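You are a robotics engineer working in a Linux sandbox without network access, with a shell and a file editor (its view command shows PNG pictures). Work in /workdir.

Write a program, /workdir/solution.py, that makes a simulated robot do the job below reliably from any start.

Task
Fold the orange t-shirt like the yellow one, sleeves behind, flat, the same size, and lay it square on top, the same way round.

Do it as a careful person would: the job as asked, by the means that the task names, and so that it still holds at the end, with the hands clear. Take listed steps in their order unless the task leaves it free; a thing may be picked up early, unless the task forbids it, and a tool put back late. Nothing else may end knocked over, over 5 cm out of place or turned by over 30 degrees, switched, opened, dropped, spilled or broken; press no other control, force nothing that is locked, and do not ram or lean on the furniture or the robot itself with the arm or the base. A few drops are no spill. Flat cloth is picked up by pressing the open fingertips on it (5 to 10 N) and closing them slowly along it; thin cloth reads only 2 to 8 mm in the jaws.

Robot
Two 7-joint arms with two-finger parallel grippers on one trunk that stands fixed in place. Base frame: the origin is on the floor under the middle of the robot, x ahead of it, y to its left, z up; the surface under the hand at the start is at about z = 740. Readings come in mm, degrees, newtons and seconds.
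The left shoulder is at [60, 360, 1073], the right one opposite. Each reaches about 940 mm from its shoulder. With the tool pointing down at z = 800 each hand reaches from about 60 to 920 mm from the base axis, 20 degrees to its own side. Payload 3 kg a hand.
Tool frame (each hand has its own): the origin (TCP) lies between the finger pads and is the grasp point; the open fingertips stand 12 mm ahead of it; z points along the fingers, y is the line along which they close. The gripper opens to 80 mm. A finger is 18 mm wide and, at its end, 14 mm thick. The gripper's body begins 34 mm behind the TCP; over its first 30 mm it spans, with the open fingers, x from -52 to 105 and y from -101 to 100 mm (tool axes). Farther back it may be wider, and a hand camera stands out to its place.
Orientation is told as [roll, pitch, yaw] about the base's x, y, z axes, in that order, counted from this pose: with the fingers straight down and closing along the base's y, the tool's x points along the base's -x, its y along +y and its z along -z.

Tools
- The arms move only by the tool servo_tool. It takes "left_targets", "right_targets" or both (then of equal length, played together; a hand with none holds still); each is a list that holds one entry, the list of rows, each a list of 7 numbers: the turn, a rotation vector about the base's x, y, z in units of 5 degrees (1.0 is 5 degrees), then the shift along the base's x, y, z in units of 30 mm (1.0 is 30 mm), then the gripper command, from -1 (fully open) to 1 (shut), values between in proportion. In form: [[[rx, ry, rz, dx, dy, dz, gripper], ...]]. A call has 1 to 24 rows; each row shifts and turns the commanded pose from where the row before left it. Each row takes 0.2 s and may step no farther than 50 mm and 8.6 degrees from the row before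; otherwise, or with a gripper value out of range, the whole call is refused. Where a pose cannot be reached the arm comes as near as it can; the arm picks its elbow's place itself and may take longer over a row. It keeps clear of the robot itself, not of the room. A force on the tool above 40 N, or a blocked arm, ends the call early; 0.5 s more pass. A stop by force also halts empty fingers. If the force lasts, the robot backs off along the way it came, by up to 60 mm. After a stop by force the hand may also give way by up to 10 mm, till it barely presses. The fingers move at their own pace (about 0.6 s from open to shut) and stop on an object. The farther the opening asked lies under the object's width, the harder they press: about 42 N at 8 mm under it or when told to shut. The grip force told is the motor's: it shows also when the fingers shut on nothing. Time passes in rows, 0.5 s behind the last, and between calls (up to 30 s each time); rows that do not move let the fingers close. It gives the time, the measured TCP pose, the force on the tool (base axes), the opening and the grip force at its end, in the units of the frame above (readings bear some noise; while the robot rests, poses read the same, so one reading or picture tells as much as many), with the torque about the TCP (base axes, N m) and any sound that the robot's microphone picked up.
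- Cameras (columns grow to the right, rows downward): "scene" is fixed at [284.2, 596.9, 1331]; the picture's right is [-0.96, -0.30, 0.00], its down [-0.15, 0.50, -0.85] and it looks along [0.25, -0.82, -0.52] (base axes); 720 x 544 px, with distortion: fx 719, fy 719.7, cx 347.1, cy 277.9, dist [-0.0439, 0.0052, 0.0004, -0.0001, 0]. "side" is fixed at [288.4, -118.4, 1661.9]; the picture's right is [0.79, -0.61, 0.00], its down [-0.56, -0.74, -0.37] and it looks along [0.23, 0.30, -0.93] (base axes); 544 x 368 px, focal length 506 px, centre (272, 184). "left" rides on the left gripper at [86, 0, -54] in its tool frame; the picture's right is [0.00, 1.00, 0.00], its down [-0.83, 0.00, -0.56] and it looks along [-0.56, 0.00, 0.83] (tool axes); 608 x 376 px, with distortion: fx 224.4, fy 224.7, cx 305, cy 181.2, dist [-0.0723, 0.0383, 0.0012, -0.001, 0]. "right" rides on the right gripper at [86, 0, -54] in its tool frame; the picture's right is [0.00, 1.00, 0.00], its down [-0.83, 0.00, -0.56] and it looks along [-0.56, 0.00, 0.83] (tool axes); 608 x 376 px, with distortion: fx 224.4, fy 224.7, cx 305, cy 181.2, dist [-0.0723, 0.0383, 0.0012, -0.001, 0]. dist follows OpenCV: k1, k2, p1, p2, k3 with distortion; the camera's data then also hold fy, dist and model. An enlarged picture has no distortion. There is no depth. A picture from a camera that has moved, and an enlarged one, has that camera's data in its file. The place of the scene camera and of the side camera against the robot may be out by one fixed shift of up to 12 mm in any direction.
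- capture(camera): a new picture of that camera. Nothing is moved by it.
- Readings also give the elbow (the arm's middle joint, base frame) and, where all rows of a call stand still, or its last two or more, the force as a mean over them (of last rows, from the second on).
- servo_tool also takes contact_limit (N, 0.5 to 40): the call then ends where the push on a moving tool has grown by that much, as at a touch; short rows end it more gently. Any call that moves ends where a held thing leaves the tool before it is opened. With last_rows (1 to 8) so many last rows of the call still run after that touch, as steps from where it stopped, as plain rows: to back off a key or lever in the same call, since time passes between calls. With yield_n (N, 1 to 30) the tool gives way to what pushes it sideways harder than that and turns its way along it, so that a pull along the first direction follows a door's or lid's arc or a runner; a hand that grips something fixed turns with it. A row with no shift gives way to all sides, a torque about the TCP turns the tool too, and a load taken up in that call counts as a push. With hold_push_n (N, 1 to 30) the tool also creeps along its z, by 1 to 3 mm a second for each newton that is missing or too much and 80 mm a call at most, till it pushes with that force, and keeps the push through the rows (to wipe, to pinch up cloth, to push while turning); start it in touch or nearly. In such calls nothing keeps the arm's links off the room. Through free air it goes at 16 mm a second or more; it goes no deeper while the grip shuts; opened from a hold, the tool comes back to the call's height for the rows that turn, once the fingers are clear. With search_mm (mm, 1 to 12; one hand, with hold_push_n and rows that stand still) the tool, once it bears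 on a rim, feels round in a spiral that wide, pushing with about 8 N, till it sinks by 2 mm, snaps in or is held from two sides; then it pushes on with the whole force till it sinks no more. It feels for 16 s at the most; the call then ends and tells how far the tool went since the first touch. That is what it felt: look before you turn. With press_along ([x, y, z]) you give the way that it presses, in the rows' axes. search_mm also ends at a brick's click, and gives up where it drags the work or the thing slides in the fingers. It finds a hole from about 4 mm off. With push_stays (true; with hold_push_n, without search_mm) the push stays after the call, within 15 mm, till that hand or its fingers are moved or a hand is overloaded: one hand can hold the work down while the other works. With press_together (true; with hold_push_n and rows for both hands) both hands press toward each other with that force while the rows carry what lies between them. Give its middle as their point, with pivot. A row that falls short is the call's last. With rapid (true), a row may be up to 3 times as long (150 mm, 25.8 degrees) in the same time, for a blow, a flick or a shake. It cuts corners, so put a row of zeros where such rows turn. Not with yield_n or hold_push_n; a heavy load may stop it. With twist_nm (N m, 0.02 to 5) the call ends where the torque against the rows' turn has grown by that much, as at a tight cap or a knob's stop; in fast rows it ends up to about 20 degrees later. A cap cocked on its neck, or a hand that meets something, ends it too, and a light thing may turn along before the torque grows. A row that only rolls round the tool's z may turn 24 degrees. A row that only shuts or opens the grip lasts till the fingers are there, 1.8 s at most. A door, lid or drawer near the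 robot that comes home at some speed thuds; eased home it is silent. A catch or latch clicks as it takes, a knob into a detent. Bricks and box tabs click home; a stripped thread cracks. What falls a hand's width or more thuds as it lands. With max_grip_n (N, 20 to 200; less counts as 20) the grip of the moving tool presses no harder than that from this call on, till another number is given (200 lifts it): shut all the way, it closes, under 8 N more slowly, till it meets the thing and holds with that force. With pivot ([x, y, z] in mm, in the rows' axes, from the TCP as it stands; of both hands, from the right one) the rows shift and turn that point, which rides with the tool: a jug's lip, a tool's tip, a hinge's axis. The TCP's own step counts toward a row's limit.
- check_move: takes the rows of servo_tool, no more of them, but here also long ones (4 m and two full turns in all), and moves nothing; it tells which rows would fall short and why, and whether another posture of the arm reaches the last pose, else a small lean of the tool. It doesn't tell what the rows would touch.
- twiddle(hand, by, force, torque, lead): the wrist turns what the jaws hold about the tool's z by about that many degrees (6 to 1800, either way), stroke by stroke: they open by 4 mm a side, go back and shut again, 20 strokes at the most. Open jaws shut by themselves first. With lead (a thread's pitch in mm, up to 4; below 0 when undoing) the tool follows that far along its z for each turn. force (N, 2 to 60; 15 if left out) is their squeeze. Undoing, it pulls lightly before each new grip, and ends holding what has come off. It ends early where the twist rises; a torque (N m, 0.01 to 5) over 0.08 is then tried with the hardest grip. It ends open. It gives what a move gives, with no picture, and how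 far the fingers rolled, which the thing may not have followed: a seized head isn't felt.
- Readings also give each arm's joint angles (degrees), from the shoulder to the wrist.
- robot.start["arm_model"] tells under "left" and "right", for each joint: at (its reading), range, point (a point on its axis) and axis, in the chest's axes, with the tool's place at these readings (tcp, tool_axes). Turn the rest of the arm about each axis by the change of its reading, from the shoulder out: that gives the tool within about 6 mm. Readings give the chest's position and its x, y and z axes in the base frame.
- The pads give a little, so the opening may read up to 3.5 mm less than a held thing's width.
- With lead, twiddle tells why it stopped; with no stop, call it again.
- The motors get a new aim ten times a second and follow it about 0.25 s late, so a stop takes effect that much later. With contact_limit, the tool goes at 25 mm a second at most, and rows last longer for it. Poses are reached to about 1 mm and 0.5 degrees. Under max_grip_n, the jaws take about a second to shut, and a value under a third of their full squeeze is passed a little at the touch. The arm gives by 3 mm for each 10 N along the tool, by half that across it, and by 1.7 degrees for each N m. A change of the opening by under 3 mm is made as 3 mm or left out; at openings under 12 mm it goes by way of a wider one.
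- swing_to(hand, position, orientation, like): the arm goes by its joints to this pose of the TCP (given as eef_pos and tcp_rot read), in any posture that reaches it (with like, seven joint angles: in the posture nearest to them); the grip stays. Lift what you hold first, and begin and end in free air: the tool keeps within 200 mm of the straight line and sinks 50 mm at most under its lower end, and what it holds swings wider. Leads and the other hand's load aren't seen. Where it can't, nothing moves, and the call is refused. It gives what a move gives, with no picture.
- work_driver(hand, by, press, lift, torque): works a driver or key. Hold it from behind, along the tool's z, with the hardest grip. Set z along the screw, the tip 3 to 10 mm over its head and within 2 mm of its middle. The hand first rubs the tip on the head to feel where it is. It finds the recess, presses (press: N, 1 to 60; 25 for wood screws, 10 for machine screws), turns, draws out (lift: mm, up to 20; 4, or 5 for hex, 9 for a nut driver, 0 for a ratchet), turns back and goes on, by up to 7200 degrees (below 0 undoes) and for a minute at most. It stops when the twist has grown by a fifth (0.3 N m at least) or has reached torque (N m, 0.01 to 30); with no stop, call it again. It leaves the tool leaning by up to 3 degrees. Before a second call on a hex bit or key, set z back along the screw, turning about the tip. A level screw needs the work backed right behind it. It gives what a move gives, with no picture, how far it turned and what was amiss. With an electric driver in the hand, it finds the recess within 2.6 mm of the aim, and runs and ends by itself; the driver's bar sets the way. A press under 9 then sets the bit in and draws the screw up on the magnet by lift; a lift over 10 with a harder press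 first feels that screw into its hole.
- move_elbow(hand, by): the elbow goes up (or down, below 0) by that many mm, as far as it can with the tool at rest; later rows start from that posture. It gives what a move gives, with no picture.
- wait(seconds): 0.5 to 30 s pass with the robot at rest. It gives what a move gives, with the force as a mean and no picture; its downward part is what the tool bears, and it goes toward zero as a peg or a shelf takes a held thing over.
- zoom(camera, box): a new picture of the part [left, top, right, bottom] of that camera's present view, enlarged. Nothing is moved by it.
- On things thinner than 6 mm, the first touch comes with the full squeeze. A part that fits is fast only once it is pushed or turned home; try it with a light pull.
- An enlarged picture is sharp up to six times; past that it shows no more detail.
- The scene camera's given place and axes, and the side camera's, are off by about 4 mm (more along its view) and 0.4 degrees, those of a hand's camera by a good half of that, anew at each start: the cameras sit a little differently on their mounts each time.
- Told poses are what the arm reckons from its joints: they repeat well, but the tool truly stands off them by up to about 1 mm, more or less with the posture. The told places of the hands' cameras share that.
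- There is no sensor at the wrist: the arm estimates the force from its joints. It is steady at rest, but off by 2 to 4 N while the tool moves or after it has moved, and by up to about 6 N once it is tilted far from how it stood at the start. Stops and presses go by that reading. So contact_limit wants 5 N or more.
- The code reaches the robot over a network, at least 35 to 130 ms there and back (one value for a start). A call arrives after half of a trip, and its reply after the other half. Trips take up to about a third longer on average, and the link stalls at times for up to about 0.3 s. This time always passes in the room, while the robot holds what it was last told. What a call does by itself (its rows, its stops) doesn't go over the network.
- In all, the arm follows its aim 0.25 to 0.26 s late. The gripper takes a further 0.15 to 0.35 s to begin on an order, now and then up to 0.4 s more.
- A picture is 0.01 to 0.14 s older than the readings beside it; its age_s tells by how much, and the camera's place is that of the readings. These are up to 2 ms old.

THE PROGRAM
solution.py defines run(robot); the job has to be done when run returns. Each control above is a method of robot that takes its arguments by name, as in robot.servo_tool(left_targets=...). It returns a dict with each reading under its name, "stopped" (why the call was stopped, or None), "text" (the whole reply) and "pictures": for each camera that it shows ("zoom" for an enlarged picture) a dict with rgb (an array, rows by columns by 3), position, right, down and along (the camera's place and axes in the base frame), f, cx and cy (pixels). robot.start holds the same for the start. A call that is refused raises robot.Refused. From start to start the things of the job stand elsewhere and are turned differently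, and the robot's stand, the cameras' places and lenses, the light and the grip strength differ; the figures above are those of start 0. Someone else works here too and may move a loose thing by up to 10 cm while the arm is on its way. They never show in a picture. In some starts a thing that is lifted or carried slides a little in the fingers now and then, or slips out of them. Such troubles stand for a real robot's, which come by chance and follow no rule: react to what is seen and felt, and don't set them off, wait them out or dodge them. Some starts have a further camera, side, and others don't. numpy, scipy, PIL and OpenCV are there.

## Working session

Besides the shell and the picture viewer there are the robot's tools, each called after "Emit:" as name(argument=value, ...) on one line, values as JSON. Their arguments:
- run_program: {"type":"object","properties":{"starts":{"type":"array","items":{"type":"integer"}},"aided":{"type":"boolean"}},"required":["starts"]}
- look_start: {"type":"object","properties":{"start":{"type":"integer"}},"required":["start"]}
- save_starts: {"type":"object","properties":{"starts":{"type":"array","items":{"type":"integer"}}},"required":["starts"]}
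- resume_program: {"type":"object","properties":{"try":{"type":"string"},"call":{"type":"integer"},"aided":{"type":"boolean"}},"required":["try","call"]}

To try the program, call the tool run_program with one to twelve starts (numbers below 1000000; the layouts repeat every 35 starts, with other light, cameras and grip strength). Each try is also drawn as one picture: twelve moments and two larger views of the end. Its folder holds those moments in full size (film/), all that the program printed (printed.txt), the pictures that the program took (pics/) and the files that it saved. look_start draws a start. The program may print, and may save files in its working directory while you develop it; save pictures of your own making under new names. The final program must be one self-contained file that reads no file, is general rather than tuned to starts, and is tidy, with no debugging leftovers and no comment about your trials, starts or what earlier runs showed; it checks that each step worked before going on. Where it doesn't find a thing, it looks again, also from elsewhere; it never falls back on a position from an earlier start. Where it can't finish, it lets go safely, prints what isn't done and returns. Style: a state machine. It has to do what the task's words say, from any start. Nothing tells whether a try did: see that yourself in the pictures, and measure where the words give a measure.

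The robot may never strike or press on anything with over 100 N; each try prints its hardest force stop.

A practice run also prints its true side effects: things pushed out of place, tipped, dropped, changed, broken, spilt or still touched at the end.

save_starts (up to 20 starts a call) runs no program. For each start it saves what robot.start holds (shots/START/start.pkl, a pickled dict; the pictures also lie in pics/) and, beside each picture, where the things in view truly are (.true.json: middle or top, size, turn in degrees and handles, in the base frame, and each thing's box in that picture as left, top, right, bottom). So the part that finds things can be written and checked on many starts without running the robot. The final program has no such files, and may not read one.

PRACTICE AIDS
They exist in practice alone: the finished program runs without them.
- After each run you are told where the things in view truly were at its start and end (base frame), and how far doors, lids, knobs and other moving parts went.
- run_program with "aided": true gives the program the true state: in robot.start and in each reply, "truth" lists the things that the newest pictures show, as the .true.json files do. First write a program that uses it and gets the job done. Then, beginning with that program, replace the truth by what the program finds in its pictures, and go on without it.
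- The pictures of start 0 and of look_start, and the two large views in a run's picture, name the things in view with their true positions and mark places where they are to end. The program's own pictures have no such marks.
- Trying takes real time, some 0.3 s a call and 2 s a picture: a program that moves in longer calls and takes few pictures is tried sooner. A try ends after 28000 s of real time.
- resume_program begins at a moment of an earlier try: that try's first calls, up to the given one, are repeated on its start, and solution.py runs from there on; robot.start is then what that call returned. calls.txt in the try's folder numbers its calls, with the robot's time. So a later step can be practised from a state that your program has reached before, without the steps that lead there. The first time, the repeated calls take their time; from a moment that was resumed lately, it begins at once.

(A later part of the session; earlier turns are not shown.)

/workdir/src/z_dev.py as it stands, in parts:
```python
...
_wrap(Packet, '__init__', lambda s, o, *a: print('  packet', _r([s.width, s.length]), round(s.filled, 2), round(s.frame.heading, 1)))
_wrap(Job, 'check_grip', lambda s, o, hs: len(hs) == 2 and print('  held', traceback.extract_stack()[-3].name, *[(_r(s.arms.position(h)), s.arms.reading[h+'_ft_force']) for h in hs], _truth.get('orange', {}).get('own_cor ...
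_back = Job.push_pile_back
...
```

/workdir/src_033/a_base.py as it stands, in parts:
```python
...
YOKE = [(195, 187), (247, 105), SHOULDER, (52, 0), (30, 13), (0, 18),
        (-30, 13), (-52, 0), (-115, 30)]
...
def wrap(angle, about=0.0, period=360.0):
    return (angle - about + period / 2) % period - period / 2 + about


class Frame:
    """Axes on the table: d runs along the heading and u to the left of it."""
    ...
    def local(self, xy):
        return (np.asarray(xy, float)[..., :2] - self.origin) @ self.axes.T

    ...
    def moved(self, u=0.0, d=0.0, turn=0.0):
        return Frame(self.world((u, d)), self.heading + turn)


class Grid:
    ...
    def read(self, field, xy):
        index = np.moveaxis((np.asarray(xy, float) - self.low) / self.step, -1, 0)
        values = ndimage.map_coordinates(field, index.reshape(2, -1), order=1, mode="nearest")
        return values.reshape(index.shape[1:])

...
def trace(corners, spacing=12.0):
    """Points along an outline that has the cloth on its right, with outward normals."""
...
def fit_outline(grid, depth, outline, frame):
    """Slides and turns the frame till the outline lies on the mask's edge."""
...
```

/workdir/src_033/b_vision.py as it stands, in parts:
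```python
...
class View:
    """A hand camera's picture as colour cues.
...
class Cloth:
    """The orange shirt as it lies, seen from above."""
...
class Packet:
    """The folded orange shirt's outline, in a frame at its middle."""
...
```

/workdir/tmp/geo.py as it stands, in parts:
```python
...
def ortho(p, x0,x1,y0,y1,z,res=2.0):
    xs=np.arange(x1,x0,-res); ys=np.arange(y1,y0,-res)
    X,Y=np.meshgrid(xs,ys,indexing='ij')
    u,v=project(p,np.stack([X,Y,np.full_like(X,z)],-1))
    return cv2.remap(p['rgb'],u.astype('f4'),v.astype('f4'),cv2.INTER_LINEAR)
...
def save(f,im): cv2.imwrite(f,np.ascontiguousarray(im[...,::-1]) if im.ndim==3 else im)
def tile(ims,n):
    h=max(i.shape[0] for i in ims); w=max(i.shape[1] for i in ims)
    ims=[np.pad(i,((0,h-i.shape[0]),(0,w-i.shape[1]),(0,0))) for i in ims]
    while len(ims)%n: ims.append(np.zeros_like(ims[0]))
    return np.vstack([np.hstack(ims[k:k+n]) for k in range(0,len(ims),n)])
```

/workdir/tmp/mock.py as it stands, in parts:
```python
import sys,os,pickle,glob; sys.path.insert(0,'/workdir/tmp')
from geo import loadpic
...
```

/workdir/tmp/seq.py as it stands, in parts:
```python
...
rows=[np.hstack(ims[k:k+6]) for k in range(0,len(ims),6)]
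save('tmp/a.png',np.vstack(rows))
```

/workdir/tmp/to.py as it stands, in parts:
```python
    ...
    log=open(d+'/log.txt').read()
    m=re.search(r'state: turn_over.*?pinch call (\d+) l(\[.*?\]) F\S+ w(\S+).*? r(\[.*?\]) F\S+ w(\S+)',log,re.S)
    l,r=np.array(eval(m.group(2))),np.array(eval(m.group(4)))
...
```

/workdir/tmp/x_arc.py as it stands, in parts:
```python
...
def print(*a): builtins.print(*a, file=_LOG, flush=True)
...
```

Emit:
run_program(starts=[938,973,1008,1043,1078,1113,1148,1183,1218,1253,1288,1323], aided=true)

```text
start 938: the program ran to its end; ended at 138 s after 52 calls; force stops 0; side effects: none; picture: runs/036_start938/film.png
truly, at the start (base frame, mm): orange t-shirt middle [659.0, -3.0, 768.0], its own corners (two of the hem, then the upper outer ends) [[655.0, 40.0, 742.0], [652.0, -31.0, 741.0], [721.0, 27.0, 751.0], [679.0, 73.0, 741.0]], the middle of its top edge [685.0, 56.0, 754.0], 19% lying open; folded yellow t-shirt middle [725.0, 339.0, 771.0], turned -58.0 degrees; folded green t-shirt middle [737.0, 334.0, 750.0], turned -61.0 degrees
truly, at the end (base frame, mm): orange t-shirt middle [659.0, -3.0, 768.0], its own corners (two of the hem, then the upper outer ends) [[655.0, 40.0, 742.0], [652.0, -31.0, 741.0], [721.0, 27.0, 751.0], [679.0, 73.0, 741.0]], the middle of its top edge [685.0, 56.0, 754.0], 19% lying open; folded yellow t-shirt middle [725.0, 339.0, 771.0], turned -58.0 degrees; folded green t-shirt middle [737.0, 334.0, 750.0], turned -61.0 degrees

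start 973: the program ran to its end; ended at 126 s after 51 calls; force stops 0; side effects: none; picture: runs/036_start973/film.png
truly, at the start (base frame, mm): orange t-shirt middle [659.0, -3.0, 768.0], its own corners (two of the hem, then the upper outer ends) [[655.0, 40.0, 742.0], [652.0, -31.0, 741.0], [721.0, 27.0, 751.0], [679.0, 73.0, 741.0]], the middle of its top edge [685.0, 56.0, 754.0], 19% lying open; folded yellow t-shirt middle [725.0, 339.0, 771.0], turned -58.0 degrees; folded green t-shirt middle [737.0, 334.0, 750.0], turned -61.0 degrees
truly, at the end (base frame, mm): orange t-shirt middle [659.0, -3.0, 768.0], its own corners (two of the hem, then the upper outer ends) [[655.0, 40.0, 742.0], [652.0, -31.0, 741.0], [721.0, 27.0, 751.0], [679.0, 73.0, 741.0]], the middle of its top edge [685.0, 56.0, 754.0], 19% lying open; folded yellow t-shirt middle [725.0, 339.0, 771.0], turned -58.0 degrees; folded green t-shirt middle [737.0, 334.0, 750.0], turned -61.0 degrees

start 1008: the program ran to its end; ended at 145 s after 53 calls; force stops 0; side effects: none; picture: runs/036_start1008/film.png
truly, at the start (base frame, mm): orange t-shirt middle [659.0, -3.0, 768.0], its own corners (two of the hem, then the upper outer ends) [[655.0, 40.0, 742.0], [652.0, -31.0, 741.0], [721.0, 27.0, 751.0], [679.0, 73.0, 741.0]], the middle of its top edge [685.0, 56.0, 754.0], 19% lying open; folded yellow t-shirt middle [725.0, 339.0, 771.0], turned -58.0 degrees; folded green t-shirt middle [737.0, 334.0, 750.0], turned -61.0 degrees
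truly, at the end (base frame, mm): orange t-shirt middle [660.0, -2.0, 767.0], its own corners (two of the hem, then the upper outer ends) [[655.0, 40.0, 742.0], [652.0, -31.0, 741.0], [722.0, 28.0, 751.0], [679.0, 73.0, 741.0]], the middle of its top edge [686.0, 57.0, 754.0], 19% lying open; folded yellow t-shirt middle [725.0, 339.0, 771.0], turned -58.0 degrees; folded green t-shirt middle [737.0, 334.0, 750.0], turned -61.0 degrees

start 1043: the program ran to its end; ended at 132 s after 53 calls; force stops 0; side effects: none; picture: runs/036_start1043/film.png
truly, at the start (base frame, mm): orange t-shirt middle [659.0, -3.0, 768.0], its own corners (two of the hem, then the upper outer ends) [[655.0, 40.0, 742.0], [652.0, -31.0, 741.0], [721.0, 27.0, 751.0], [679.0, 73.0, 741.0]], the middle of its top edge [685.0, 56.0, 754.0], 19% lying open; folded yellow t-shirt middle [725.0, 339.0, 771.0], turned -58.0 degrees; folded green t-shirt middle [737.0, 334.0, 750.0], turned -61.0 degrees
truly, at the end (base frame, mm): orange t-shirt middle [659.0, -3.0, 768.0], its own corners (two of the hem, then the upper outer ends) [[655.0, 40.0, 742.0], [652.0, -31.0, 741.0], [721.0, 27.0, 751.0], [679.0, 73.0, 741.0]], the middle of its top edge [685.0, 56.0, 754.0], 19% lying open; folded yellow t-shirt middle [725.0, 339.0, 771.0], turned -58.0 degrees; folded green t-shirt middle [737.0, 334.0, 750.0], turned -61.0 degrees

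start 1078: the program ran to its end; ended at 131 s after 50 calls; force stops 0; side effects: none; picture: runs/036_start1078/film.png
truly, at the start (base frame, mm): orange t-shirt middle [659.0, -3.0, 768.0], its own corners (two of the hem, then the upper outer ends) [[655.0, 40.0, 742.0], [652.0, -31.0, 741.0], [721.0, 27.0, 751.0], [679.0, 73.0, 741.0]], the middle of its top edge [685.0, 56.0, 754.0], 19% lying open; folded yellow t-shirt middle [725.0, 339.0, 771.0], turned -58.0 degrees; folded green t-shirt middle [737.0, 334.0, 750.0], turned -61.0 degrees
truly, at the end (base frame, mm): orange t-shirt middle [659.0, -3.0, 768.0], its own corners (two of the hem, then the upper outer ends) [[655.0, 40.0, 742.0], [652.0, -31.0, 741.0], [721.0, 27.0, 751.0], [679.0, 73.0, 741.0]], the middle of its top edge [685.0, 56.0, 754.0], 19% lying open; folded yellow t-shirt middle [725.0, 339.0, 771.0], turned -58.0 degrees; folded green t-shirt middle [737.0, 334.0, 750.0], turned -61.0 degrees

start 1113: the program ran to its end; ended at 128 s after 51 calls; force stops 0; side effects: none; picture: runs/036_start1113/film.png
truly, at the start (base frame, mm): orange t-shirt middle [659.0, -3.0, 768.0], its own corners (two of the hem, then the upper outer ends) [[655.0, 40.0, 742.0], [652.0, -31.0, 741.0], [721.0, 27.0, 751.0], [679.0, 73.0, 741.0]], the middle of its top edge [685.0, 56.0, 754.0], 19% lying open; folded yellow t-shirt middle [725.0, 339.0, 771.0], turned -58.0 degrees; folded green t-shirt middle [737.0, 334.0, 750.0], turned -61.0 degrees
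truly, at the end (base frame, mm): orange t-shirt middle [659.0, -3.0, 768.0], its own corners (two of the hem, then the upper outer ends) [[655.0, 40.0, 742.0], [652.0, -31.0, 741.0], [721.0, 27.0, 751.0], [679.0, 73.0, 741.0]], the middle of its top edge [685.0, 56.0, 754.0], 19% lying open; folded yellow t-shirt middle [725.0, 339.0, 771.0], turned -58.0 degrees; folded green t-shirt middle [737.0, 334.0, 750.0], turned -61.0 degrees

start 1148: the program ran to its end; ended at 126 s after 51 calls; force stops 0; side effects: none; picture: runs/036_start1148/film.png
truly, at the start (base frame, mm): orange t-shirt middle [659.0, -3.0, 768.0], its own corners (two of the hem, then the upper outer ends) [[655.0, 40.0, 742.0], [652.0, -31.0, 741.0], [721.0, 27.0, 751.0], [679.0, 73.0, 741.0]], the middle of its top edge [685.0, 56.0, 754.0], 19% lying open; folded yellow t-shirt middle [725.0, 339.0, 771.0], turned -58.0 degrees; folded green t-shirt middle [737.0, 334.0, 750.0], turned -61.0 degrees
truly, at the end (base frame, mm): orange t-shirt middle [659.0, -3.0, 768.0], its own corners (two of the hem, then the upper outer ends) [[655.0, 40.0, 742.0], [652.0, -31.0, 741.0], [721.0, 27.0, 751.0], [679.0, 73.0, 741.0]], the middle of its top edge [685.0, 56.0, 754.0], 19% lying open; folded yellow t-shirt middle [725.0, 339.0, 771.0], turned -58.0 degrees; folded green t-shirt middle [737.0, 334.0, 750.0], turned -61.0 degrees

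start 1183: the program ran to its end; ended at 116 s after 50 calls; force stops 0; side effects: none; picture: runs/036_start1183/film.png
truly, at the start (base frame, mm): orange t-shirt middle [659.0, -3.0, 768.0], its own corners (two of the hem, then the upper outer ends) [[655.0, 40.0, 742.0], [652.0, -31.0, 741.0], [721.0, 27.0, 751.0], [679.0, 73.0, 741.0]], the middle of its top edge [685.0, 56.0, 754.0], 19% lying open; folded yellow t-shirt middle [725.0, 339.0, 771.0], turned -58.0 degrees; folded green t-shirt middle [737.0, 334.0, 750.0], turned -61.0 degrees
truly, at the end (base frame, mm): orange t-shirt middle [659.0, -3.0, 768.0], its own corners (two of the hem, then the upper outer ends) [[655.0, 40.0, 742.0], [652.0, -31.0, 741.0], [721.0, 27.0, 751.0], [679.0, 73.0, 741.0]], the middle of its top edge [685.0, 56.0, 754.0], 19% lying open; folded yellow t-shirt middle [725.0, 339.0, 771.0], turned -58.0 degrees; folded green t-shirt middle [737.0, 334.0, 750.0], turned -61.0 degrees

start 1218: the program ran to its end; ended at 126 s after 52 calls; force stops 0; side effects: none; picture: runs/036_start1218/film.png
truly, at the start (base frame, mm): orange t-shirt middle [659.0, -3.0, 768.0], its own corners (two of the hem, then the upper outer ends) [[655.0, 40.0, 742.0], [652.0, -31.0, 741.0], [721.0, 27.0, 751.0], [679.0, 73.0, 741.0]], the middle of its top edge [685.0, 56.0, 754.0], 19% lying open; folded yellow t-shirt middle [725.0, 339.0, 771.0], turned -58.0 degrees; folded green t-shirt middle [737.0, 334.0, 750.0], turned -61.0 degrees
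truly, at the end (base frame, mm): orange t-shirt middle [659.0, -3.0, 768.0], its own corners (two of the hem, then the upper outer ends) [[655.0, 40.0, 742.0], [652.0, -31.0, 741.0], [721.0, 27.0, 751.0], [679.0, 73.0, 741.0]], the middle of its top edge [685.0, 56.0, 754.0], 19% lying open; folded yellow t-shirt middle [725.0, 339.0, 771.0], turned -58.0 degrees; folded green t-shirt middle [737.0, 334.0, 750.0], turned -61.0 degrees

start 1253: the program ran to its end; ended at 109 s after 53 calls; force stops 0; side effects: none; picture: runs/036_start1253/film.png
truly, at the start (base frame, mm): orange t-shirt middle [659.0, -3.0, 768.0], its own corners (two of the hem, then the upper outer ends) [[655.0, 40.0, 742.0], [652.0, -31.0, 741.0], [721.0, 27.0, 751.0], [679.0, 73.0, 741.0]], the middle of its top edge [685.0, 56.0, 754.0], 19% lying open; folded yellow t-shirt middle [725.0, 339.0, 771.0], turned -58.0 degrees; folded green t-shirt middle [737.0, 334.0, 750.0], turned -61.0 degrees
truly, at the end (base frame, mm): orange t-shirt middle [659.0, -3.0, 768.0], its own corners (two of the hem, then the upper outer ends) [[655.0, 40.0, 742.0], [652.0, -31.0, 741.0], [721.0, 27.0, 751.0], [679.0, 73.0, 741.0]], the middle of its top edge [685.0, 56.0, 754.0], 19% lying open; folded yellow t-shirt middle [725.0, 339.0, 771.0], turned -58.0 degrees; folded green t-shirt middle [737.0, 334.0, 750.0], turned -61.0 degrees

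start 1288: the program ran to its end; ended at 120 s after 54 calls; force stops 0; side effects: none; picture: runs/036_start1288/film.png
truly, at the start (base frame, mm): orange t-shirt middle [659.0, -3.0, 768.0], its own corners (two of the hem, then the upper outer ends) [[655.0, 40.0, 742.0], [652.0, -31.0, 741.0], [721.0, 27.0, 751.0], [679.0, 73.0, 741.0]], the middle of its top edge [685.0, 56.0, 754.0], 19% lying open; folded yellow t-shirt middle [725.0, 339.0, 771.0], turned -58.0 degrees; folded green t-shirt middle [737.0, 334.0, 750.0], turned -61.0 degrees
truly, at the end (base frame, mm): orange t-shirt middle [659.0, -3.0, 768.0], its own corners (two of the hem, then the upper outer ends) [[655.0, 40.0, 742.0], [652.0, -31.0, 741.0], [721.0, 27.0, 751.0], [679.0, 73.0, 741.0]], the middle of its top edge [685.0, 56.0, 754.0], 19% lying open; folded yellow t-shirt middle [725.0, 339.0, 771.0], turned -58.0 degrees; folded green t-shirt middle [737.0, 334.0, 750.0], turned -61.0 degrees

start 1323: the program ran to its end; ended at 112 s after 43 calls; force stops 0; side effects: none; picture: runs/036_start1323/film.png
truly, at the start (base frame, mm): orange t-shirt middle [659.0, -3.0, 768.0], its own corners (two of the hem, then the upper outer ends) [[655.0, 40.0, 742.0], [652.0, -31.0, 741.0], [721.0, 27.0, 751.0], [679.0, 73.0, 741.0]], the middle of its top edge [685.0, 56.0, 754.0], 19% lying open; folded yellow t-shirt middle [725.0, 339.0, 771.0], turned -58.0 degrees; folded green t-shirt middle [737.0, 334.0, 750.0], turned -61.0 degrees
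truly, at the end (base frame, mm): orange t-shirt middle [659.0, -3.0, 768.0], its own corners (two of the hem, then the upper outer ends) [[655.0, 40.0, 742.0], [652.0, -31.0, 741.0], [721.0, 27.0, 751.0], [679.0, 73.0, 741.0]], the middle of its top edge [685.0, 56.0, 754.0], 19% lying open; folded yellow t-shirt middle [725.0, 339.0, 771.0], turned -58.0 degrees; folded green t-shirt middle [737.0, 334.0, 750.0], turned -61.0 degrees
```

```bash
cd /workdir; cat runs/036_*/log.txt | sort -k1,1n -k2,2n -k3,3n | tr -d '[],' | cut -c1-90 | paste - - | cut -c1-170
```

```text
527 0 25 6 3 64 22 2 27 25 50 3.4 	527 0 38 6 4 64 22 -1 28 32 54 2.9 
527 70 25 7 4 64 22 4 46 25 46 3.3 	527 70 38 8 4 63 22 -4 38 34 50 3.9 
533 0 25 125 23 17 -27 58 39 -7 22 3.3 	533 0 38 124 23 14 -27 69 45 -10 18 3.3 
534 0 25 133 21 28 -26 61 36 1 25 2.7 	534 0 38 132 22 29 -26 72 42 4 22 2.7 
538 0 25 123 22 -132 20 58 40 -55 30 3.2 	538 0 38 setup it found no way there; nothing moved
539 0 25 83 20 11 -10 35 49 0 36 2.5 	539 0 38 83 21 15 -9 43 52 -5 30 3.3 
539 70 25 83 20 11 -9 33 42 -1 28 3.9 	539 70 38 82 19 10 -10 42 45 -10 24 3.4 
552 0 25 105 12 43 -16 37 39 11 34 3.4 	552 0 38 106 11 43 -15 46 39 13 32 2.9 
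552 70 25 106 11 44 -16 35 32 78 59 4.3 	552 70 38 106 12 45 -16 50 35 14 25 3.2 
560 0 25 37 -27 52 -13 9 24 8 36 2.8 	560 0 38 38 -27 52 -12 13 21 14 35 2.9 
568 0 25 129 22 21 -23 58 38 -1 26 2.6 	568 0 38 127 23 20 -23 70 44 -4 22 2.7 
569 0 25 132 56 33 -24 93 69 3 27 2.8 	569 0 38 132 56 34 -24 100 75 10 25 2.5 
573 0 25 131 22 -20 -16 65 38 -26 36 3.3 	573 0 38 131 23 -17 -15 76 45 -29 34 3.4 
574 0 25 85 23 27 -11 41 51 10 35 2.7 	574 0 38 86 23 25 -10 49 54 6 30 2.8 
574 70 25 86 22 23 -10 40 44 10 28 3.9 	574 70 38 85 23 25 -11 48 48 3 24 3.9 
587 0 25 106 11 44 -15 37 38 11 34 3.4 	587 0 38 105 11 46 -15 46 40 14 32 2.7 
587 70 25 105 11 47 -15 35 32 4 27 4.1 	587 70 38 105 11 46 -15 49 35 14 26 3.4 
596 0 25 68 -9 85 13 26 40 32 46 3.3 	596 0 38 68 -9 84 13 27 37 38 47 3.3 
596 70 25 69 -8 85 13 20 32 28 38 4.0 	596 70 38 69 -9 86 13 17 27 39 40 4.0 
598 0 25 71 4 99 10 26 47 33 41 2.6 	598 0 38 72 3 97 10 30 44 41 41 3.4 
598 70 25 71 3 97 10 15 37 31 34 3.8 	598 70 38 71 3 99 10 25 36 45 36 3.9 
599 0 25 70 -15 74 13 27 36 27 49 2.8 	599 0 38 70 -15 74 14 28 33 33 50 2.7 
599 70 25 72 -15 73 13 23 29 23 42 4.0 	599 70 38 68 -15 75 13 16 24 32 42 3.5 
601 0 25 -38 -17 115 23 -35 36 54 39 3.3 	601 0 38 -34 -16 114 27 -41 34 69 51 2.7 
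605 0 25 118 6 4 -32 20 31 -26 21 3.5 	605 0 38 115 9 3 -32 40 35 -30 18 3.3 
610 0 25 36 -8 76 -9 8 39 22 39 3.3 	610 0 38 35 -8 76 -9 10 37 26 37 3.3 
610 70 25 34 -8 75 -9 1 33 12 31 4.0 	610 70 38 33 -8 77 -10 7 31 16 29 3.4 
611 0 25 22 -16 109 25 8 28 48 37 2.7 	611 0 38 28 -16 109 27 6 23 62 46 2.8 
616 0 25 132 22 119 20 87 57 53 39 4.4 	616 0 38 140 14 119 24 70 33 68 47 3.4 
619 0 25 33 -31 127 23 5 21 59 38 3.3 	619 0 38 33 -31 126 23 10 18 69 45 2.5 
626 0 25 38 -28 -26 -8 9 22 11 23 4.8 	626 0 38 37 -28 -26 -9 12 18 65 42 5.1 
630 0 25 44 -24 99 12 13 27 32 40 3.4 	630 0 38 44 -24 99 12 16 24 42 42 2.8 
630 70 25 44 -23 98 13 4 22 32 34 4.1 	630 70 38 45 -24 98 12 -26 20 45 37 5.1 
633 0 25 74 6 101 10 23 46 32 39 3.3 	633 0 38 72 6 102 10 33 47 43 40 3.3 
633 70 25 72 7 102 11 20 39 33 33 4.3 	633 70 38 73 6 100 10 29 38 47 35 4.0 
637 0 25 94 13 39 -8 38 44 11 40 3.3 	637 0 38 94 15 40 -7 50 47 13 39 2.7 
637 70 25 93 13 40 -6 36 37 5 34 3.9 	637 70 38 94 13 40 -7 49 40 10 31 3.9 
639 0 25 137 18 27 -25 58 32 1 26 2.7 	639 0 38 134 21 30 -26 74 41 5 24 2.8 
640 0 25 122 23 20 -32 60 41 -3 20 2.6 	640 0 38 124 21 22 -32 68 44 -1 16 2.8 
643 0 25 122 24 24 -33 61 42 0 20 3.3 	643 0 38 123 23 22 -33 71 47 0 16 2.5 
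645 0 25 88 11 60 -12 33 44 19 38 3.4 	645 0 38 88 11 59 -12 39 45 20 35 3.0 
645 70 25 88 10 58 -11 44 42 11 30 4.6 	645 70 38 89 12 59 -12 42 39 16 27 3.9 
647 0 25 98 12 57 -19 35 41 18 33 3.4 	647 0 38 100 12 59 -19 44 42 20 31 2.9 
647 70 25 100 12 58 -19 33 34 7 26 4.0 	647 70 38 99 12 58 -19 47 36 13 23 4.0 
651 0 25 1 -32 118 21 -35 21 53 40 3.4 	651 0 38 0 -33 117 21 -46 20 62 44 3.5 
665 0 25 124 4 53 -4 148 -33 18 37 12.2 FAIL a place is out of reach	665 0 38 124 4 53 -4 45 30 15 40 2.6 
665 70 25 126 4 52 -4 149 -33 5 36 13.7 FAIL a place is out of reach	665 70 38 125 4 53 -4 57 27 12 34 4.0 
668 0 25 68 9 116 6 20 49 28 32 3.7 	668 0 38 66 8 114 6 30 49 42 34 3.3 
668 70 25 68 9 116 6 17 40 25 26 4.3 	668 70 38 67 9 116 6 27 41 48 30 3.9 
674 0 25 134 21 42 -31 62 35 6 24 3.8 	674 0 38 135 21 39 -30 74 41 14 22 2.7 
675 0 25 37 -29 129 21 4 25 63 39 2.8 	675 0 38 37 -28 131 19 13 23 71 40 3.3 
680 0 25 41 -5 99 10 11 41 37 41 3.3 	680 0 38 43 -6 98 10 13 40 46 42 2.7 
680 70 25 40 -5 99 10 2 34 35 34 3.9 	680 70 38 42 -6 97 10 9 33 48 36 3.5 
682 0 25 48 -13 107 14 11 36 43 40 3.3 	682 0 38 48 -13 106 14 15 34 52 42 2.8 
682 70 25 49 -13 106 10 3 29 35 32 3.2 	682 70 38 48 -13 107 13 14 27 57 37 3.4 
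749 0 25 80 20 33 -12 37 53 15 35 2.8 	749 0 38 79 20 39 -12 44 55 12 30 2.7 
749 70 25 79 21 38 -12 36 45 13 28 3.9 	749 70 38 78 19 38 -13 42 47 11 23 3.3 
```

```bash
cd /workdir && cat > tmp/tv.py <<'E'
import sys,pickle,re; sys.path.insert(0,'/workdir/tmp')
from geo import *
ims=[]
for it in sys.argv[1].split(','):
    r,s=it.split(':'); L=pickle.load(open(f'runs/{r}_start{s}/looks.pkl','rb'))
    k=[i for i,l in enumerate(L) if l[0]=='carry'][0]
    c=L[k-1][3]; res=1.5
    log=open(f'runs/{r}_start{s}/log.txt').read(); b=log[log.index('state: turn_over'):]
    p=re.search(r'pinch call \d+ l(\[.*?\]) F\S+ w(\S+) q\[.*?\] r(\[.*?\]) F\S+ w(\S+)',b)
    for l,z in ((L[k-1],750),(L[k],758)):
        im=ortho(l[1],c[0]-260,c[0]+260,c[1]-150,c[1]+150,z,res).copy()
        px=lambda q:(int((c[1]+150-q[1])/res),int((c[0]+260-q[0])/res))
        for g in (p[1],p[3]): cv2.circle(im,px(eval(g)),4,(0,255,255),1)
        for q in l[2].get('own_corners',[]): cv2.circle(im,px(q),3,(255,255,255),-1)
        cv2.putText(im,f'{s} {p[2]} {p[4]}',(3,14),0,0.5,(0,255,255),1); ims.append(im)
save('tmp/a.png',tile(ims,10))
E
python tmp/tv.py 035:668,035:688,035:691,033:647,033:640,035:670,035:675,035:680,035:682,035:749
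```

```text
(no output)
```

View /workdir/tmp/a.png

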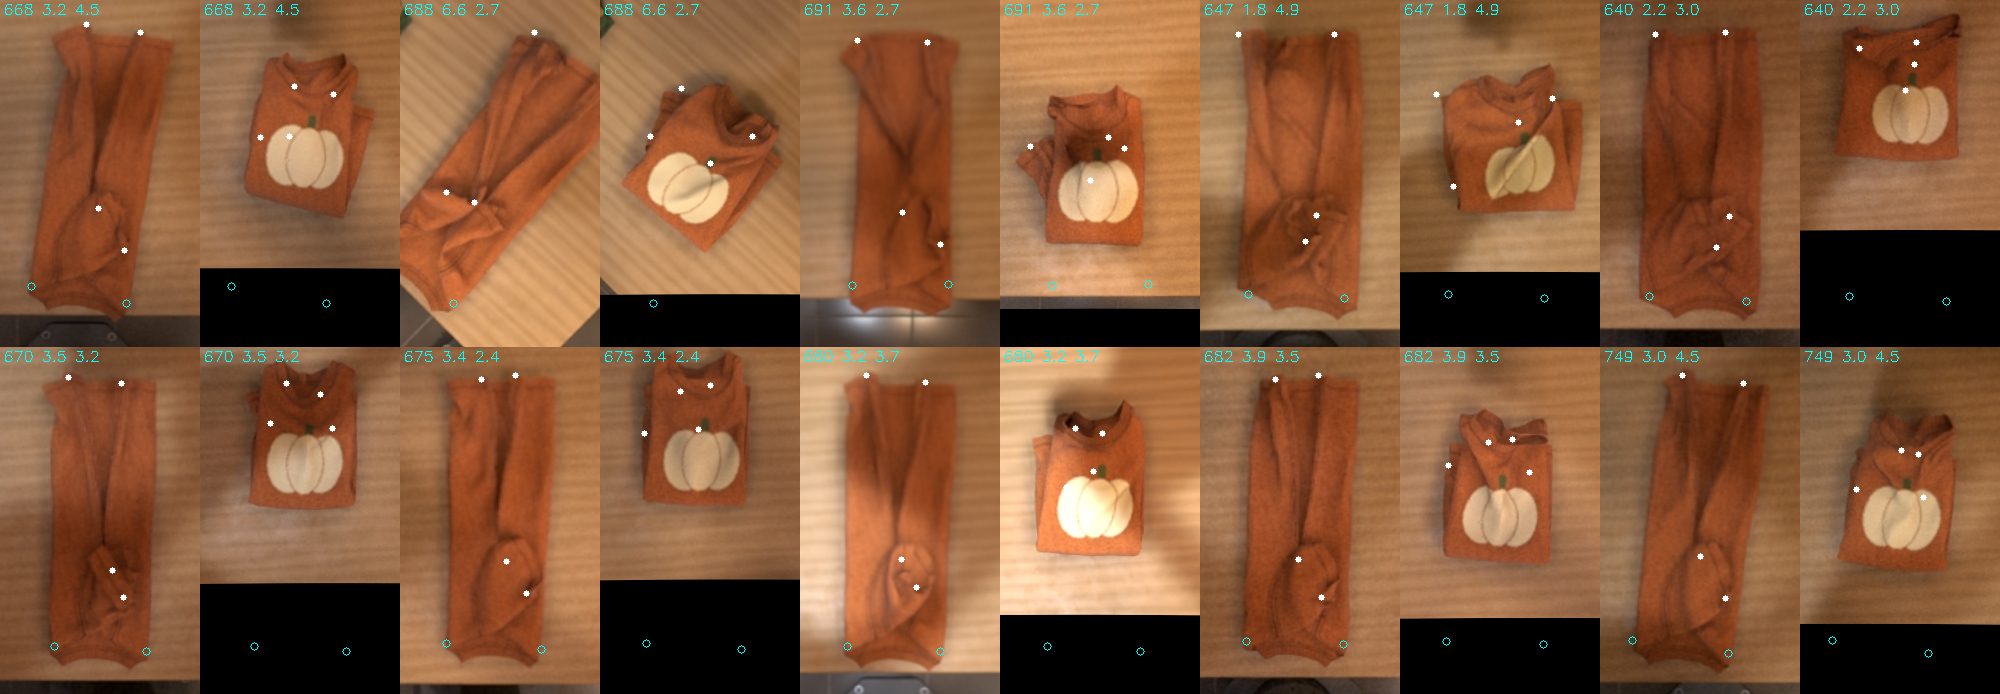

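```bash
cd /workdir && cat src/b_vision.py; cat tmp/fl.py | head -30
```

```text
# ---------------------------------------------------------------- vision

class View:
    """A hand camera's picture as colour cues.

    red is 0 for wood and for grey things, high for orange and low for yellow and green;
    warm is higher for wood than for grey things, and highest for dyed cloth;
    rich is high where a warm colour is also bright, as on the table against the floor;
    orange is above 0 on the shirt as it lies on the table;
    dyed is above 0 on the shirt as it hangs before the walls, however dark it is.
    """

    def __init__(self, picture, neutral=None):
        self.picture = picture
        smooth = cv2.GaussianBlur(np.float32(picture["rgb"]), (0, 0), 0.8)
        r, g, b = np.log(smooth + 4).transpose(2, 0, 1)
        red = r - g + 0.6 * np.maximum(b - g, -0.75)
        rich = np.log(np.maximum(smooth[..., 0] - smooth[..., 2], 4))
        self.neutral = np.median(red) if neutral is None else neutral
        red -= self.neutral
        self.cues = {"red": red, "warm": r - b, "rich": rich,
                     "orange": np.minimum.reduce([red - 0.15, (r - b - 0.7) / 2, r - 3.4]),
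                     "dyed": np.minimum(r - g - self.neutral - 0.46, (r - b - 1.0) / 2)}

    def read(self, points, *names):
        """Which of the points the fingers leave in sight, and the named cues there."""
        pic = self.picture
        ray = np.asarray(points, float) - pic["position"]
        x, y, z = (ray @ np.asarray(pic[axis]) for axis in ("right", "down", "along"))
        ahead = z > 1
        x, y = x / np.where(ahead, z, 1), y / np.where(ahead, z, 1)
        r2 = x * x + y * y
        hidden = (y > 0.72) | ((y > 0.22) & (abs(x) > 0.27) & (abs(x) < 0.62 + y))
        k1, k2, p1, p2, k3 = pic.get("dist", (0, 0, 0, 0, 0))
        scale = 1 + r2 * (k1 + r2 * (k2 + r2 * k3))
        col = pic["cx"] + pic["f"] * (x * scale + 2 * p1 * x * y + p2 * (r2 + 2 * x * x))
        row = pic["cy"] + pic.get("fy", pic["f"]) * (
            y * scale + p1 * (r2 + 2 * y * y) + 2 * p2 * x * y)
        rows, cols = pic["rgb"].shape[:2]
        seen = (ahead & ~hidden & (r2 < 3) & (col > 1) & (col < cols - 2)
                & (row > 1) & (row < rows - 2))
        return seen, *(ndimage.map_coordinates(self.cues[name], [row, col], order=1,
                                               mode="nearest") for name in names)


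def is_pile(red):
    return red < -0.12


class Cloth:
    """The orange shirt as it lies, seen from above."""

    def __init__(self, view, centre, z):
        self.grid = Grid.around(centre, 400)
        seen, orange, red = view.read(self.grid.points(z), "orange", "red")
        self.orange = largest(opened(seen & (orange > 0), 3))
        self.pile = self.grid.xy[opened(seen & is_pile(red), 7)]
        self.mask = ndimage.binary_fill_holes(self.orange)
        self.face_up = self.shows_print(self.mask)
        self.area = self.grid.area(self.mask)
        self.points = self.grid.xy[self.mask]
        self.depth = self.grid.depth(self.mask)
        self.whole = not (grown(self.mask, 5) & ~ndimage.binary_erosion(seen)).any()

    def shows_print(self, within):
        return self.grid.area(opened(within & ~self.orange, 11)) > 1200

    def middle(self):
        return (self.points.min(0) + self.points.max(0)) / 2

    def still_at(self, view, place):
        """Whether a close view shows cloth and bare table round the place as before."""
        near = np.linalg.norm(self.grid.xy - place[:2], axis=-1) < 70
        seen, orange = view.read(self.grid.points(place[2])[near], "orange")
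        cloth = seen & self.orange[near] & (self.depth[near] > 10)
        bare = seen & (self.depth[near] < -25)
        changed = (cloth & (orange <= 0)) | (bare & (orange > 0))
        return changed.sum() <= 0.3 * (cloth | bare).sum()

    def find(self, shape):
        """Where a shape with one sleeve lies: frame of the collar, side of the sleeve, misfit."""
        coarse = self.grid.xy[::4, ::4][self.depth[::4, ::4] > -30]
        origins = coarse[abs(self.grid.read(self.depth, coarse)) < 30]
        points, normals = trace(shape, 24)
        probes = np.vstack([points - 10 * normals, points + 10 * normals])
        wanted = np.repeat([10.0, -10.0], len(points))
        found = []
        for side in (1, -1):
            scores = []
            for heading in range(0, 360, 4):
                places = origins[:, None] + Frame((0, 0), heading).world(probes * (side, 1))
                cost = np.minimum(abs(self.grid.read(self.depth, places) - wanted), 15).mean(1)
                scores.append((cost.min(), heading, origins[np.argmin(cost)]))
            _, heading, origin = min(scores, key=lambda score: score[0])
            outline = trace(shape, 8)[0] * (side, 1)
            frame, errors = fit_outline(self.grid, self.depth, outline, Frame(origin, heading))
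            found.append((frame, side, np.minimum(errors, 15).mean()))
        return min(found, key=lambda fit: fit[2])

    def find_body(self, guess):
        """Frame of the collar from the sides and the hem, and the misfit of each point."""
        return fit_outline(self.grid, self.depth, trace(BODY, 10)[0], guess)

    def blunt_end(self):
        """Of a shirt drawn out by its diagonal, a place at the sleeve's end and its heading."""
        centred = self.points - self.points.mean(0)
        along = np.linalg.eigh(centred.T @ centred)[1][:, 1]
        ends = []
        for way in (along, -along):
            reach = centred @ way
            ends.append((np.count_nonzero(reach > reach.max() - 60),
                         self.points[reach > reach.max() - 36].mean(0), heading_of(way)))
        return max(ends, key=lambda end: end[0])[1:]

    def loose_corners(self):
        """Places just inside corners that stand out, with their headings; the far side first."""
        centred = self.points - self.points.mean(0)
        across = np.linalg.eigh(centred.T @ centred)[1][:, 0]
        far_side = wrap(heading_of(across), 0, 180)
        for heading in far_side + vec(0, 90, -90, 180, 45, -45, 135, -135):
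            tip = self.points[np.argmax(centred @ direction(heading))]
            near = self.points[np.linalg.norm(self.points - tip, axis=1) < 45]
            yield tip + 18 * unit(near.mean(0) - tip), heading


class Table:
    """Where the table top is, and how far each place is from its edge and from things."""

    def __init__(self, views, earlier=None):
        self.grid = Grid((100, -800), (1250, 800), 4.0)
        wood, orange, yellow, sighted = np.zeros((4, *self.grid.xy.shape[:2]), bool)
        points = self.grid.points(TABLE)
        for view in views:
            seen, red, cue = view.read(points, "red", "orange")
            orange |= opened(seen & (cue > 0), 5)
            yellow |= opened(seen & is_pile(red), 5)
            sighted |= seen
        orange = hull(largest(orange))
        for view in views:
            wood |= self.bare_wood(grown(orange, 61), *view.read(points, "red", "warm", "rich"))
        top = earlier.inland > 0 if earlier else hull(opened(wood, 7) | orange)
        covered = top & sighted & ~wood
        pile = largest(opened(covered & yellow, 15))
        # Narrow patches that are not wood are the arms' shadows.
        others = covered & ~grown(orange, 11) & ~grown(pile, 15)
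        tall = opened(others, 11) & grown(opened(others, 27), 21)
        self.inland = self.grid.depth(top)
        self.room = self.grid.depth(~(tall | (grown(pile, 9) & ~wood)))
        self.headroom = self.grid.depth(~tall)
        self.shirt, self.pile = self.grid.xy[orange], self.grid.xy[pile]

    def read(self, field, xy):
        return self.grid.read(getattr(self, field), np.asarray(xy, float)[..., :2])

    @staticmethod
    def bare_wood(seed, seen, red, warm, rich):
        """The plain surface that spreads from the seed without crossing a sharp edge."""
        plain = seen & (abs(red) < 0.09)
        if np.count_nonzero(plain & seed) < 200:
            return np.zeros_like(seen)
        for cue, lowest in ((warm, -0.3), (rich, -0.55)):
            slope = ndimage.gaussian_gradient_magnitude(cue, 1.2)
            plain = plain & (cue > np.median(cue[plain & seed]) + lowest) & (slope < 0.03)
        labels, _ = ndimage.label(opened(plain, 5))
        share = np.bincount(labels[seed], minlength=2)[1:]
        return grown(np.isin(labels, 1 + np.flatnonzero(share > 0.3 * share.max())), 5) & seen


class Square:
    """A folded shirt's outline: a frame at its middle that heads to the collar, and its size."""

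    THIN_TIPS = 6.0

    def __init__(self, points):
        box = box_of(points, 0.0)[0]
        frame = max((box.moved(turn=turn) for turn in (0, 90, 180, -90)),
                    key=lambda frame: self.notch(frame.local(points)))
        self.frame = Frame(frame.world((0, self.THIN_TIPS / 2)), wrap(frame.heading))
        self.width, self.length = np.ptp(frame.local(points), axis=0) + (0, self.THIN_TIPS)

    @staticmethod
    def notch(local):
        """How far the middle of the far end lies behind the points either side of it."""
        def end(u):
            return local[abs(local[:, 0] - u) < 12, 1].max(initial=0.0)
        return min(end(52), end(-52)) - end(0) + 0.05 * (np.ptp(local[:, 1]))


class Packet:
    """The folded orange shirt's outline, in a frame at its middle."""

    def __init__(self, cloth, heading):
        self.frame, self.width, self.length = box_of(cloth.points, heading)
        outline = hull(cloth.mask)
        self.face_up = cloth.shows_print(outline)
        self.filled = cloth.grid.area(outline) / (self.width * self.length)

    def matches(self, pile, within):
        return (self.face_up and self.filled > 0.82 and abs(self.width - pile.width) < within
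                and abs(self.length - pile.length) < within)


def yellow_points(view, centre, z):
    grid = Grid.around(centre, 260, 1.5)
    seen, red, rich = view.read(grid.points(z), "red", "rich")
    pile = largest(opened(seen & is_pile(red), 7))
    if grid.area(pile) < 15000:
        return None
    top = largest(opened(pile & (rich > np.median(rich[pile]) - 0.7), 7))
    return grid.xy[top] if not (grown(top, 5) & ~seen).any() else None


def lowest_tip(views, top, plumb):
    """The lowest tip of the cloth that hangs from top, where all views agree on cloth.

    Of two tips that hang about as low, the one nearer the plumb line is the hem corner;
    plumb is the weight of that nearness.
    """
    ranges = np.arange(-140, 141, 3.5), np.arange(-140, 141, 3.5), np.arange(-570, -140, 3.0)
    points = top + np.stack(np.meshgrid(*ranges, indexing="ij"), -1)
    solid = np.ones(points.shape[:3], bool)
    sightings = np.zeros(points.shape[:3], int)
    for view in views:
        seen, dyed = view.read(points[solid], "dyed")
        orange = seen & (dyed > 0)
        sightings[solid] += orange
        solid[solid] = orange | ~seen
    cloth = points[largest(ndimage.binary_opening(sightings * solid >= 3, np.ones((2, 2, 2))))]
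    if len(cloth) < 2000:
        raise Trouble("no hanging shirt in sight")
    aside = np.linalg.norm(cloth[:, :2] - top[:2], axis=1)
    tip = cloth[np.argmin(cloth[:, 2] + plumb * aside)]
    near = cloth[np.linalg.norm(cloth - tip, axis=1) < 25]
    bottom = near[:, 2].min()
    return vec(*near[near[:, 2] < bottom + 7, :2].mean(0), bottom)
import sys,re; sys.path.insert(0,'/workdir/tmp')
from geo import *
exec(open('src/a_base.py').read()+open('src/b_vision.py').read()+open('src/c_motion.py').read())
for run in sys.argv[1:]:
  for d in sorted(glob.glob(f'runs/{run}_start*')):
    try: L=pickle.load(open(d+'/looks.pkl','rb'))
    except Exception: continue
    tags=[l[0] for l in L]
    if 'check_pile' not in tags: continue
    k=tags.index('check_pile'); j=max(i for i in range(k) if tags[i]=='carry'); s=max(i for i in range(j) if tags[i] in('fold_sides','turn_over'))
    out=d[5:8]+':'+d.split('start')[1]
    for n,i in enumerate((s,j,k)):
        tag,p,T,c,pile=L[i]; z=(748,754,794)[n]
        C=Cloth(View(p),np.array(c,float),z)
        h=pile[1] if n==2 else box_of(C.points,0)[0].heading
        F=Frame(T['neck'],h); q=F.local(C.points); sg=1 if n==0 else -1; q[:,1]*=sg
        b=q[(q[:,1]>10)&(q[:,1]<100)]; w=q[(q[:,1]>150)&(q[:,1]<190)]
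        e=F.local(np.array(T['own_corners']))[2:]*(1,sg)
        out+=' | sh %3.0f %3.0f wa %3.0f %3.0f ends '%(b[:,0].max(),-b[:,0].min(),w[:,0].max(),-w[:,0].min())+' '.join('%3.0f,%3.0f'%tuple(x) for x in e)
    print(out,'h%.0f'%pile[1])
```

```bash
cd /workdir && cat > tmp/nk.py <<'E'
import sys,re; sys.path.insert(0,'/workdir/tmp')
from geo import *
exec(open('src/a_base.py').read()+open('src/b_vision.py').read()+open('src/c_motion.py').read())
NECK=[(70,9),*YOKE[3:8],(-70,9)]
def collar(C,frame,length):
    fits=[fit_outline(C.grid,C.depth,trace(NECK,6)[0],frame.moved(u,length/2,180)) for u in (-24,0,24)]
    f,e=min(fits,key=lambda fit:fit[1].mean())
    return frame.local(f.origin)[0], wrap(f.heading-180-frame.heading), e.mean()
for run in sys.argv[1:]:
  out=[]
  for d in sorted(glob.glob(f'runs/{run}_start*')):
    try: L=pickle.load(open(d+'/looks.pkl','rb'))
    except Exception: continue
    ks=[i for i,l in enumerate(L) if l[0]=='check_pile']
    if not ks: continue
    tag,p,T,c,pile=L[ks[-1]]
    C=Cloth(View(p),np.array(c,float),794); P=Packet(C,pile[1]); F=Frame(pile[0],pile[1])
    u,a,e=collar(C,P.frame,P.length)
    q=P.frame.local(C.points); st=[]
    for sd in (1,-1):
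        ext=[(sd*q[abs(q[:,1]-dd)<4,0]).max(initial=0) for dd in range(-90,80,8)]
        st.append(max(ext)-np.median(ext))
    out.append('%s u%4.0f (%4.0f) a%3.0f e%.1f w%3.0f f%.2f st%3.0f%3.0f'%(d.split('start')[1],u,P.frame.local(T['neck'])[0],a,e,P.width,P.filled,*st))
  for k in range(0,len(out),2): print('  |  '.join(out[k:k+2]))
E
python tmp/nk.py 031 032 033 035
```

```text
560 u  -4 (  -6) a  1 e1.3 w220 f0.87 st 11 17  |  562 u  -2 (   2) a -1 e1.3 w201 f0.88 st 11  8
565 u  18 (  16) a  3 e1.6 w206 f0.88 st  7 14  |  568 u  18 (  24) a  2 e0.7 w198 f0.93 st  2 10
569 u   2 (  -1) a -0 e2.8 w187 f0.96 st  3  1  |  573 u   2 (   3) a -3 e2.3 w201 f0.93 st  3  7
574 u   3 (   5) a -0 e0.9 w205 f0.92 st  5  9  |  580 u   1 (   1) a -2 e2.3 w201 f0.91 st  6 19
583 u   3 (   5) a  2 e1.1 w203 f0.91 st  6 11  |  587 u   8 (   3) a  4 e1.1 w189 f0.91 st  2 12
596 u   2 (   2) a  1 e1.5 w191 f0.95 st  4  9  |  598 u  13 (  12) a  3 e1.9 w209 f0.92 st  7  5
599 u   4 (   2) a  0 e2.5 w185 f0.94 st  7  6  |  601 u  40 (  32) a  2 e2.5 w227 f0.91 st  3  5
605 u   3 (  16) a  2 e3.5 w221 f0.89 st  8 11  |  610 u  25 (  36) a -0 e3.1 w230 f0.87 st  4 14
611 u  -1 (   2) a  0 e2.3 w204 f0.90 st 11  6  |  616 u  12 (  15) a 10 e2.5 w189 f0.91 st  6  6
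619 u   4 (  10) a -2 e3.4 w190 f0.92 st  3 10  |  626 u   8 (   5) a  4 e1.6 w199 f0.92 st  6  3
630 u  10 (  13) a -2 e2.5 w216 f0.88 st  1 11  |  633 u  -3 (  -1) a -1 e1.8 w213 f0.89 st  9 12
637 u  -1 (  -1) a  0 e1.7 w197 f0.93 st  2 13  |  639 u  23 (  26) a  2 e5.0 w206 f0.89 st  2  7
640 u   1 (  -2) a -0 e2.7 w213 f0.92 st  7  7  |  643 u  -4 (  -6) a -0 e1.8 w199 f0.92 st  5  7
647 u  -2 (   3) a  0 e1.4 w224 f0.87 st 11 16  |  651 u  11 (  11) a  1 e2.1 w203 f0.94 st  1  8
656 u  -9 (  -6) a -1 e1.4 w200 f0.88 st 10 11  |  658 u  -5 (  -6) a  1 e1.3 w182 f0.96 st  1  5
668 u   1 (   1) a -0 e1.9 w189 f0.92 st  6  7  |  670 u   5 (   7) a  2 e1.0 w168 f0.96 st  3  6
674 u  12 (   9) a  2 e0.8 w217 f0.88 st  5 19  |  675 u  -1 (   6) a  1 e1.2 w169 f0.96 st  3  3
680 u   7 (   0) a  3 e2.8 w177 f0.92 st  2  8  |  682 u  -1 (   5) a -2 e1.2 w201 f0.89 st  6 16
688 u  12 (  13) a -0 e1.4 w198 f0.90 st  4 13  |  691 u -16 ( -14) a  0 e1.8 w210 f0.82 st 29  6
749 u   1 (   3) a  1 e1.8 w184 f0.94 st  7  7
```

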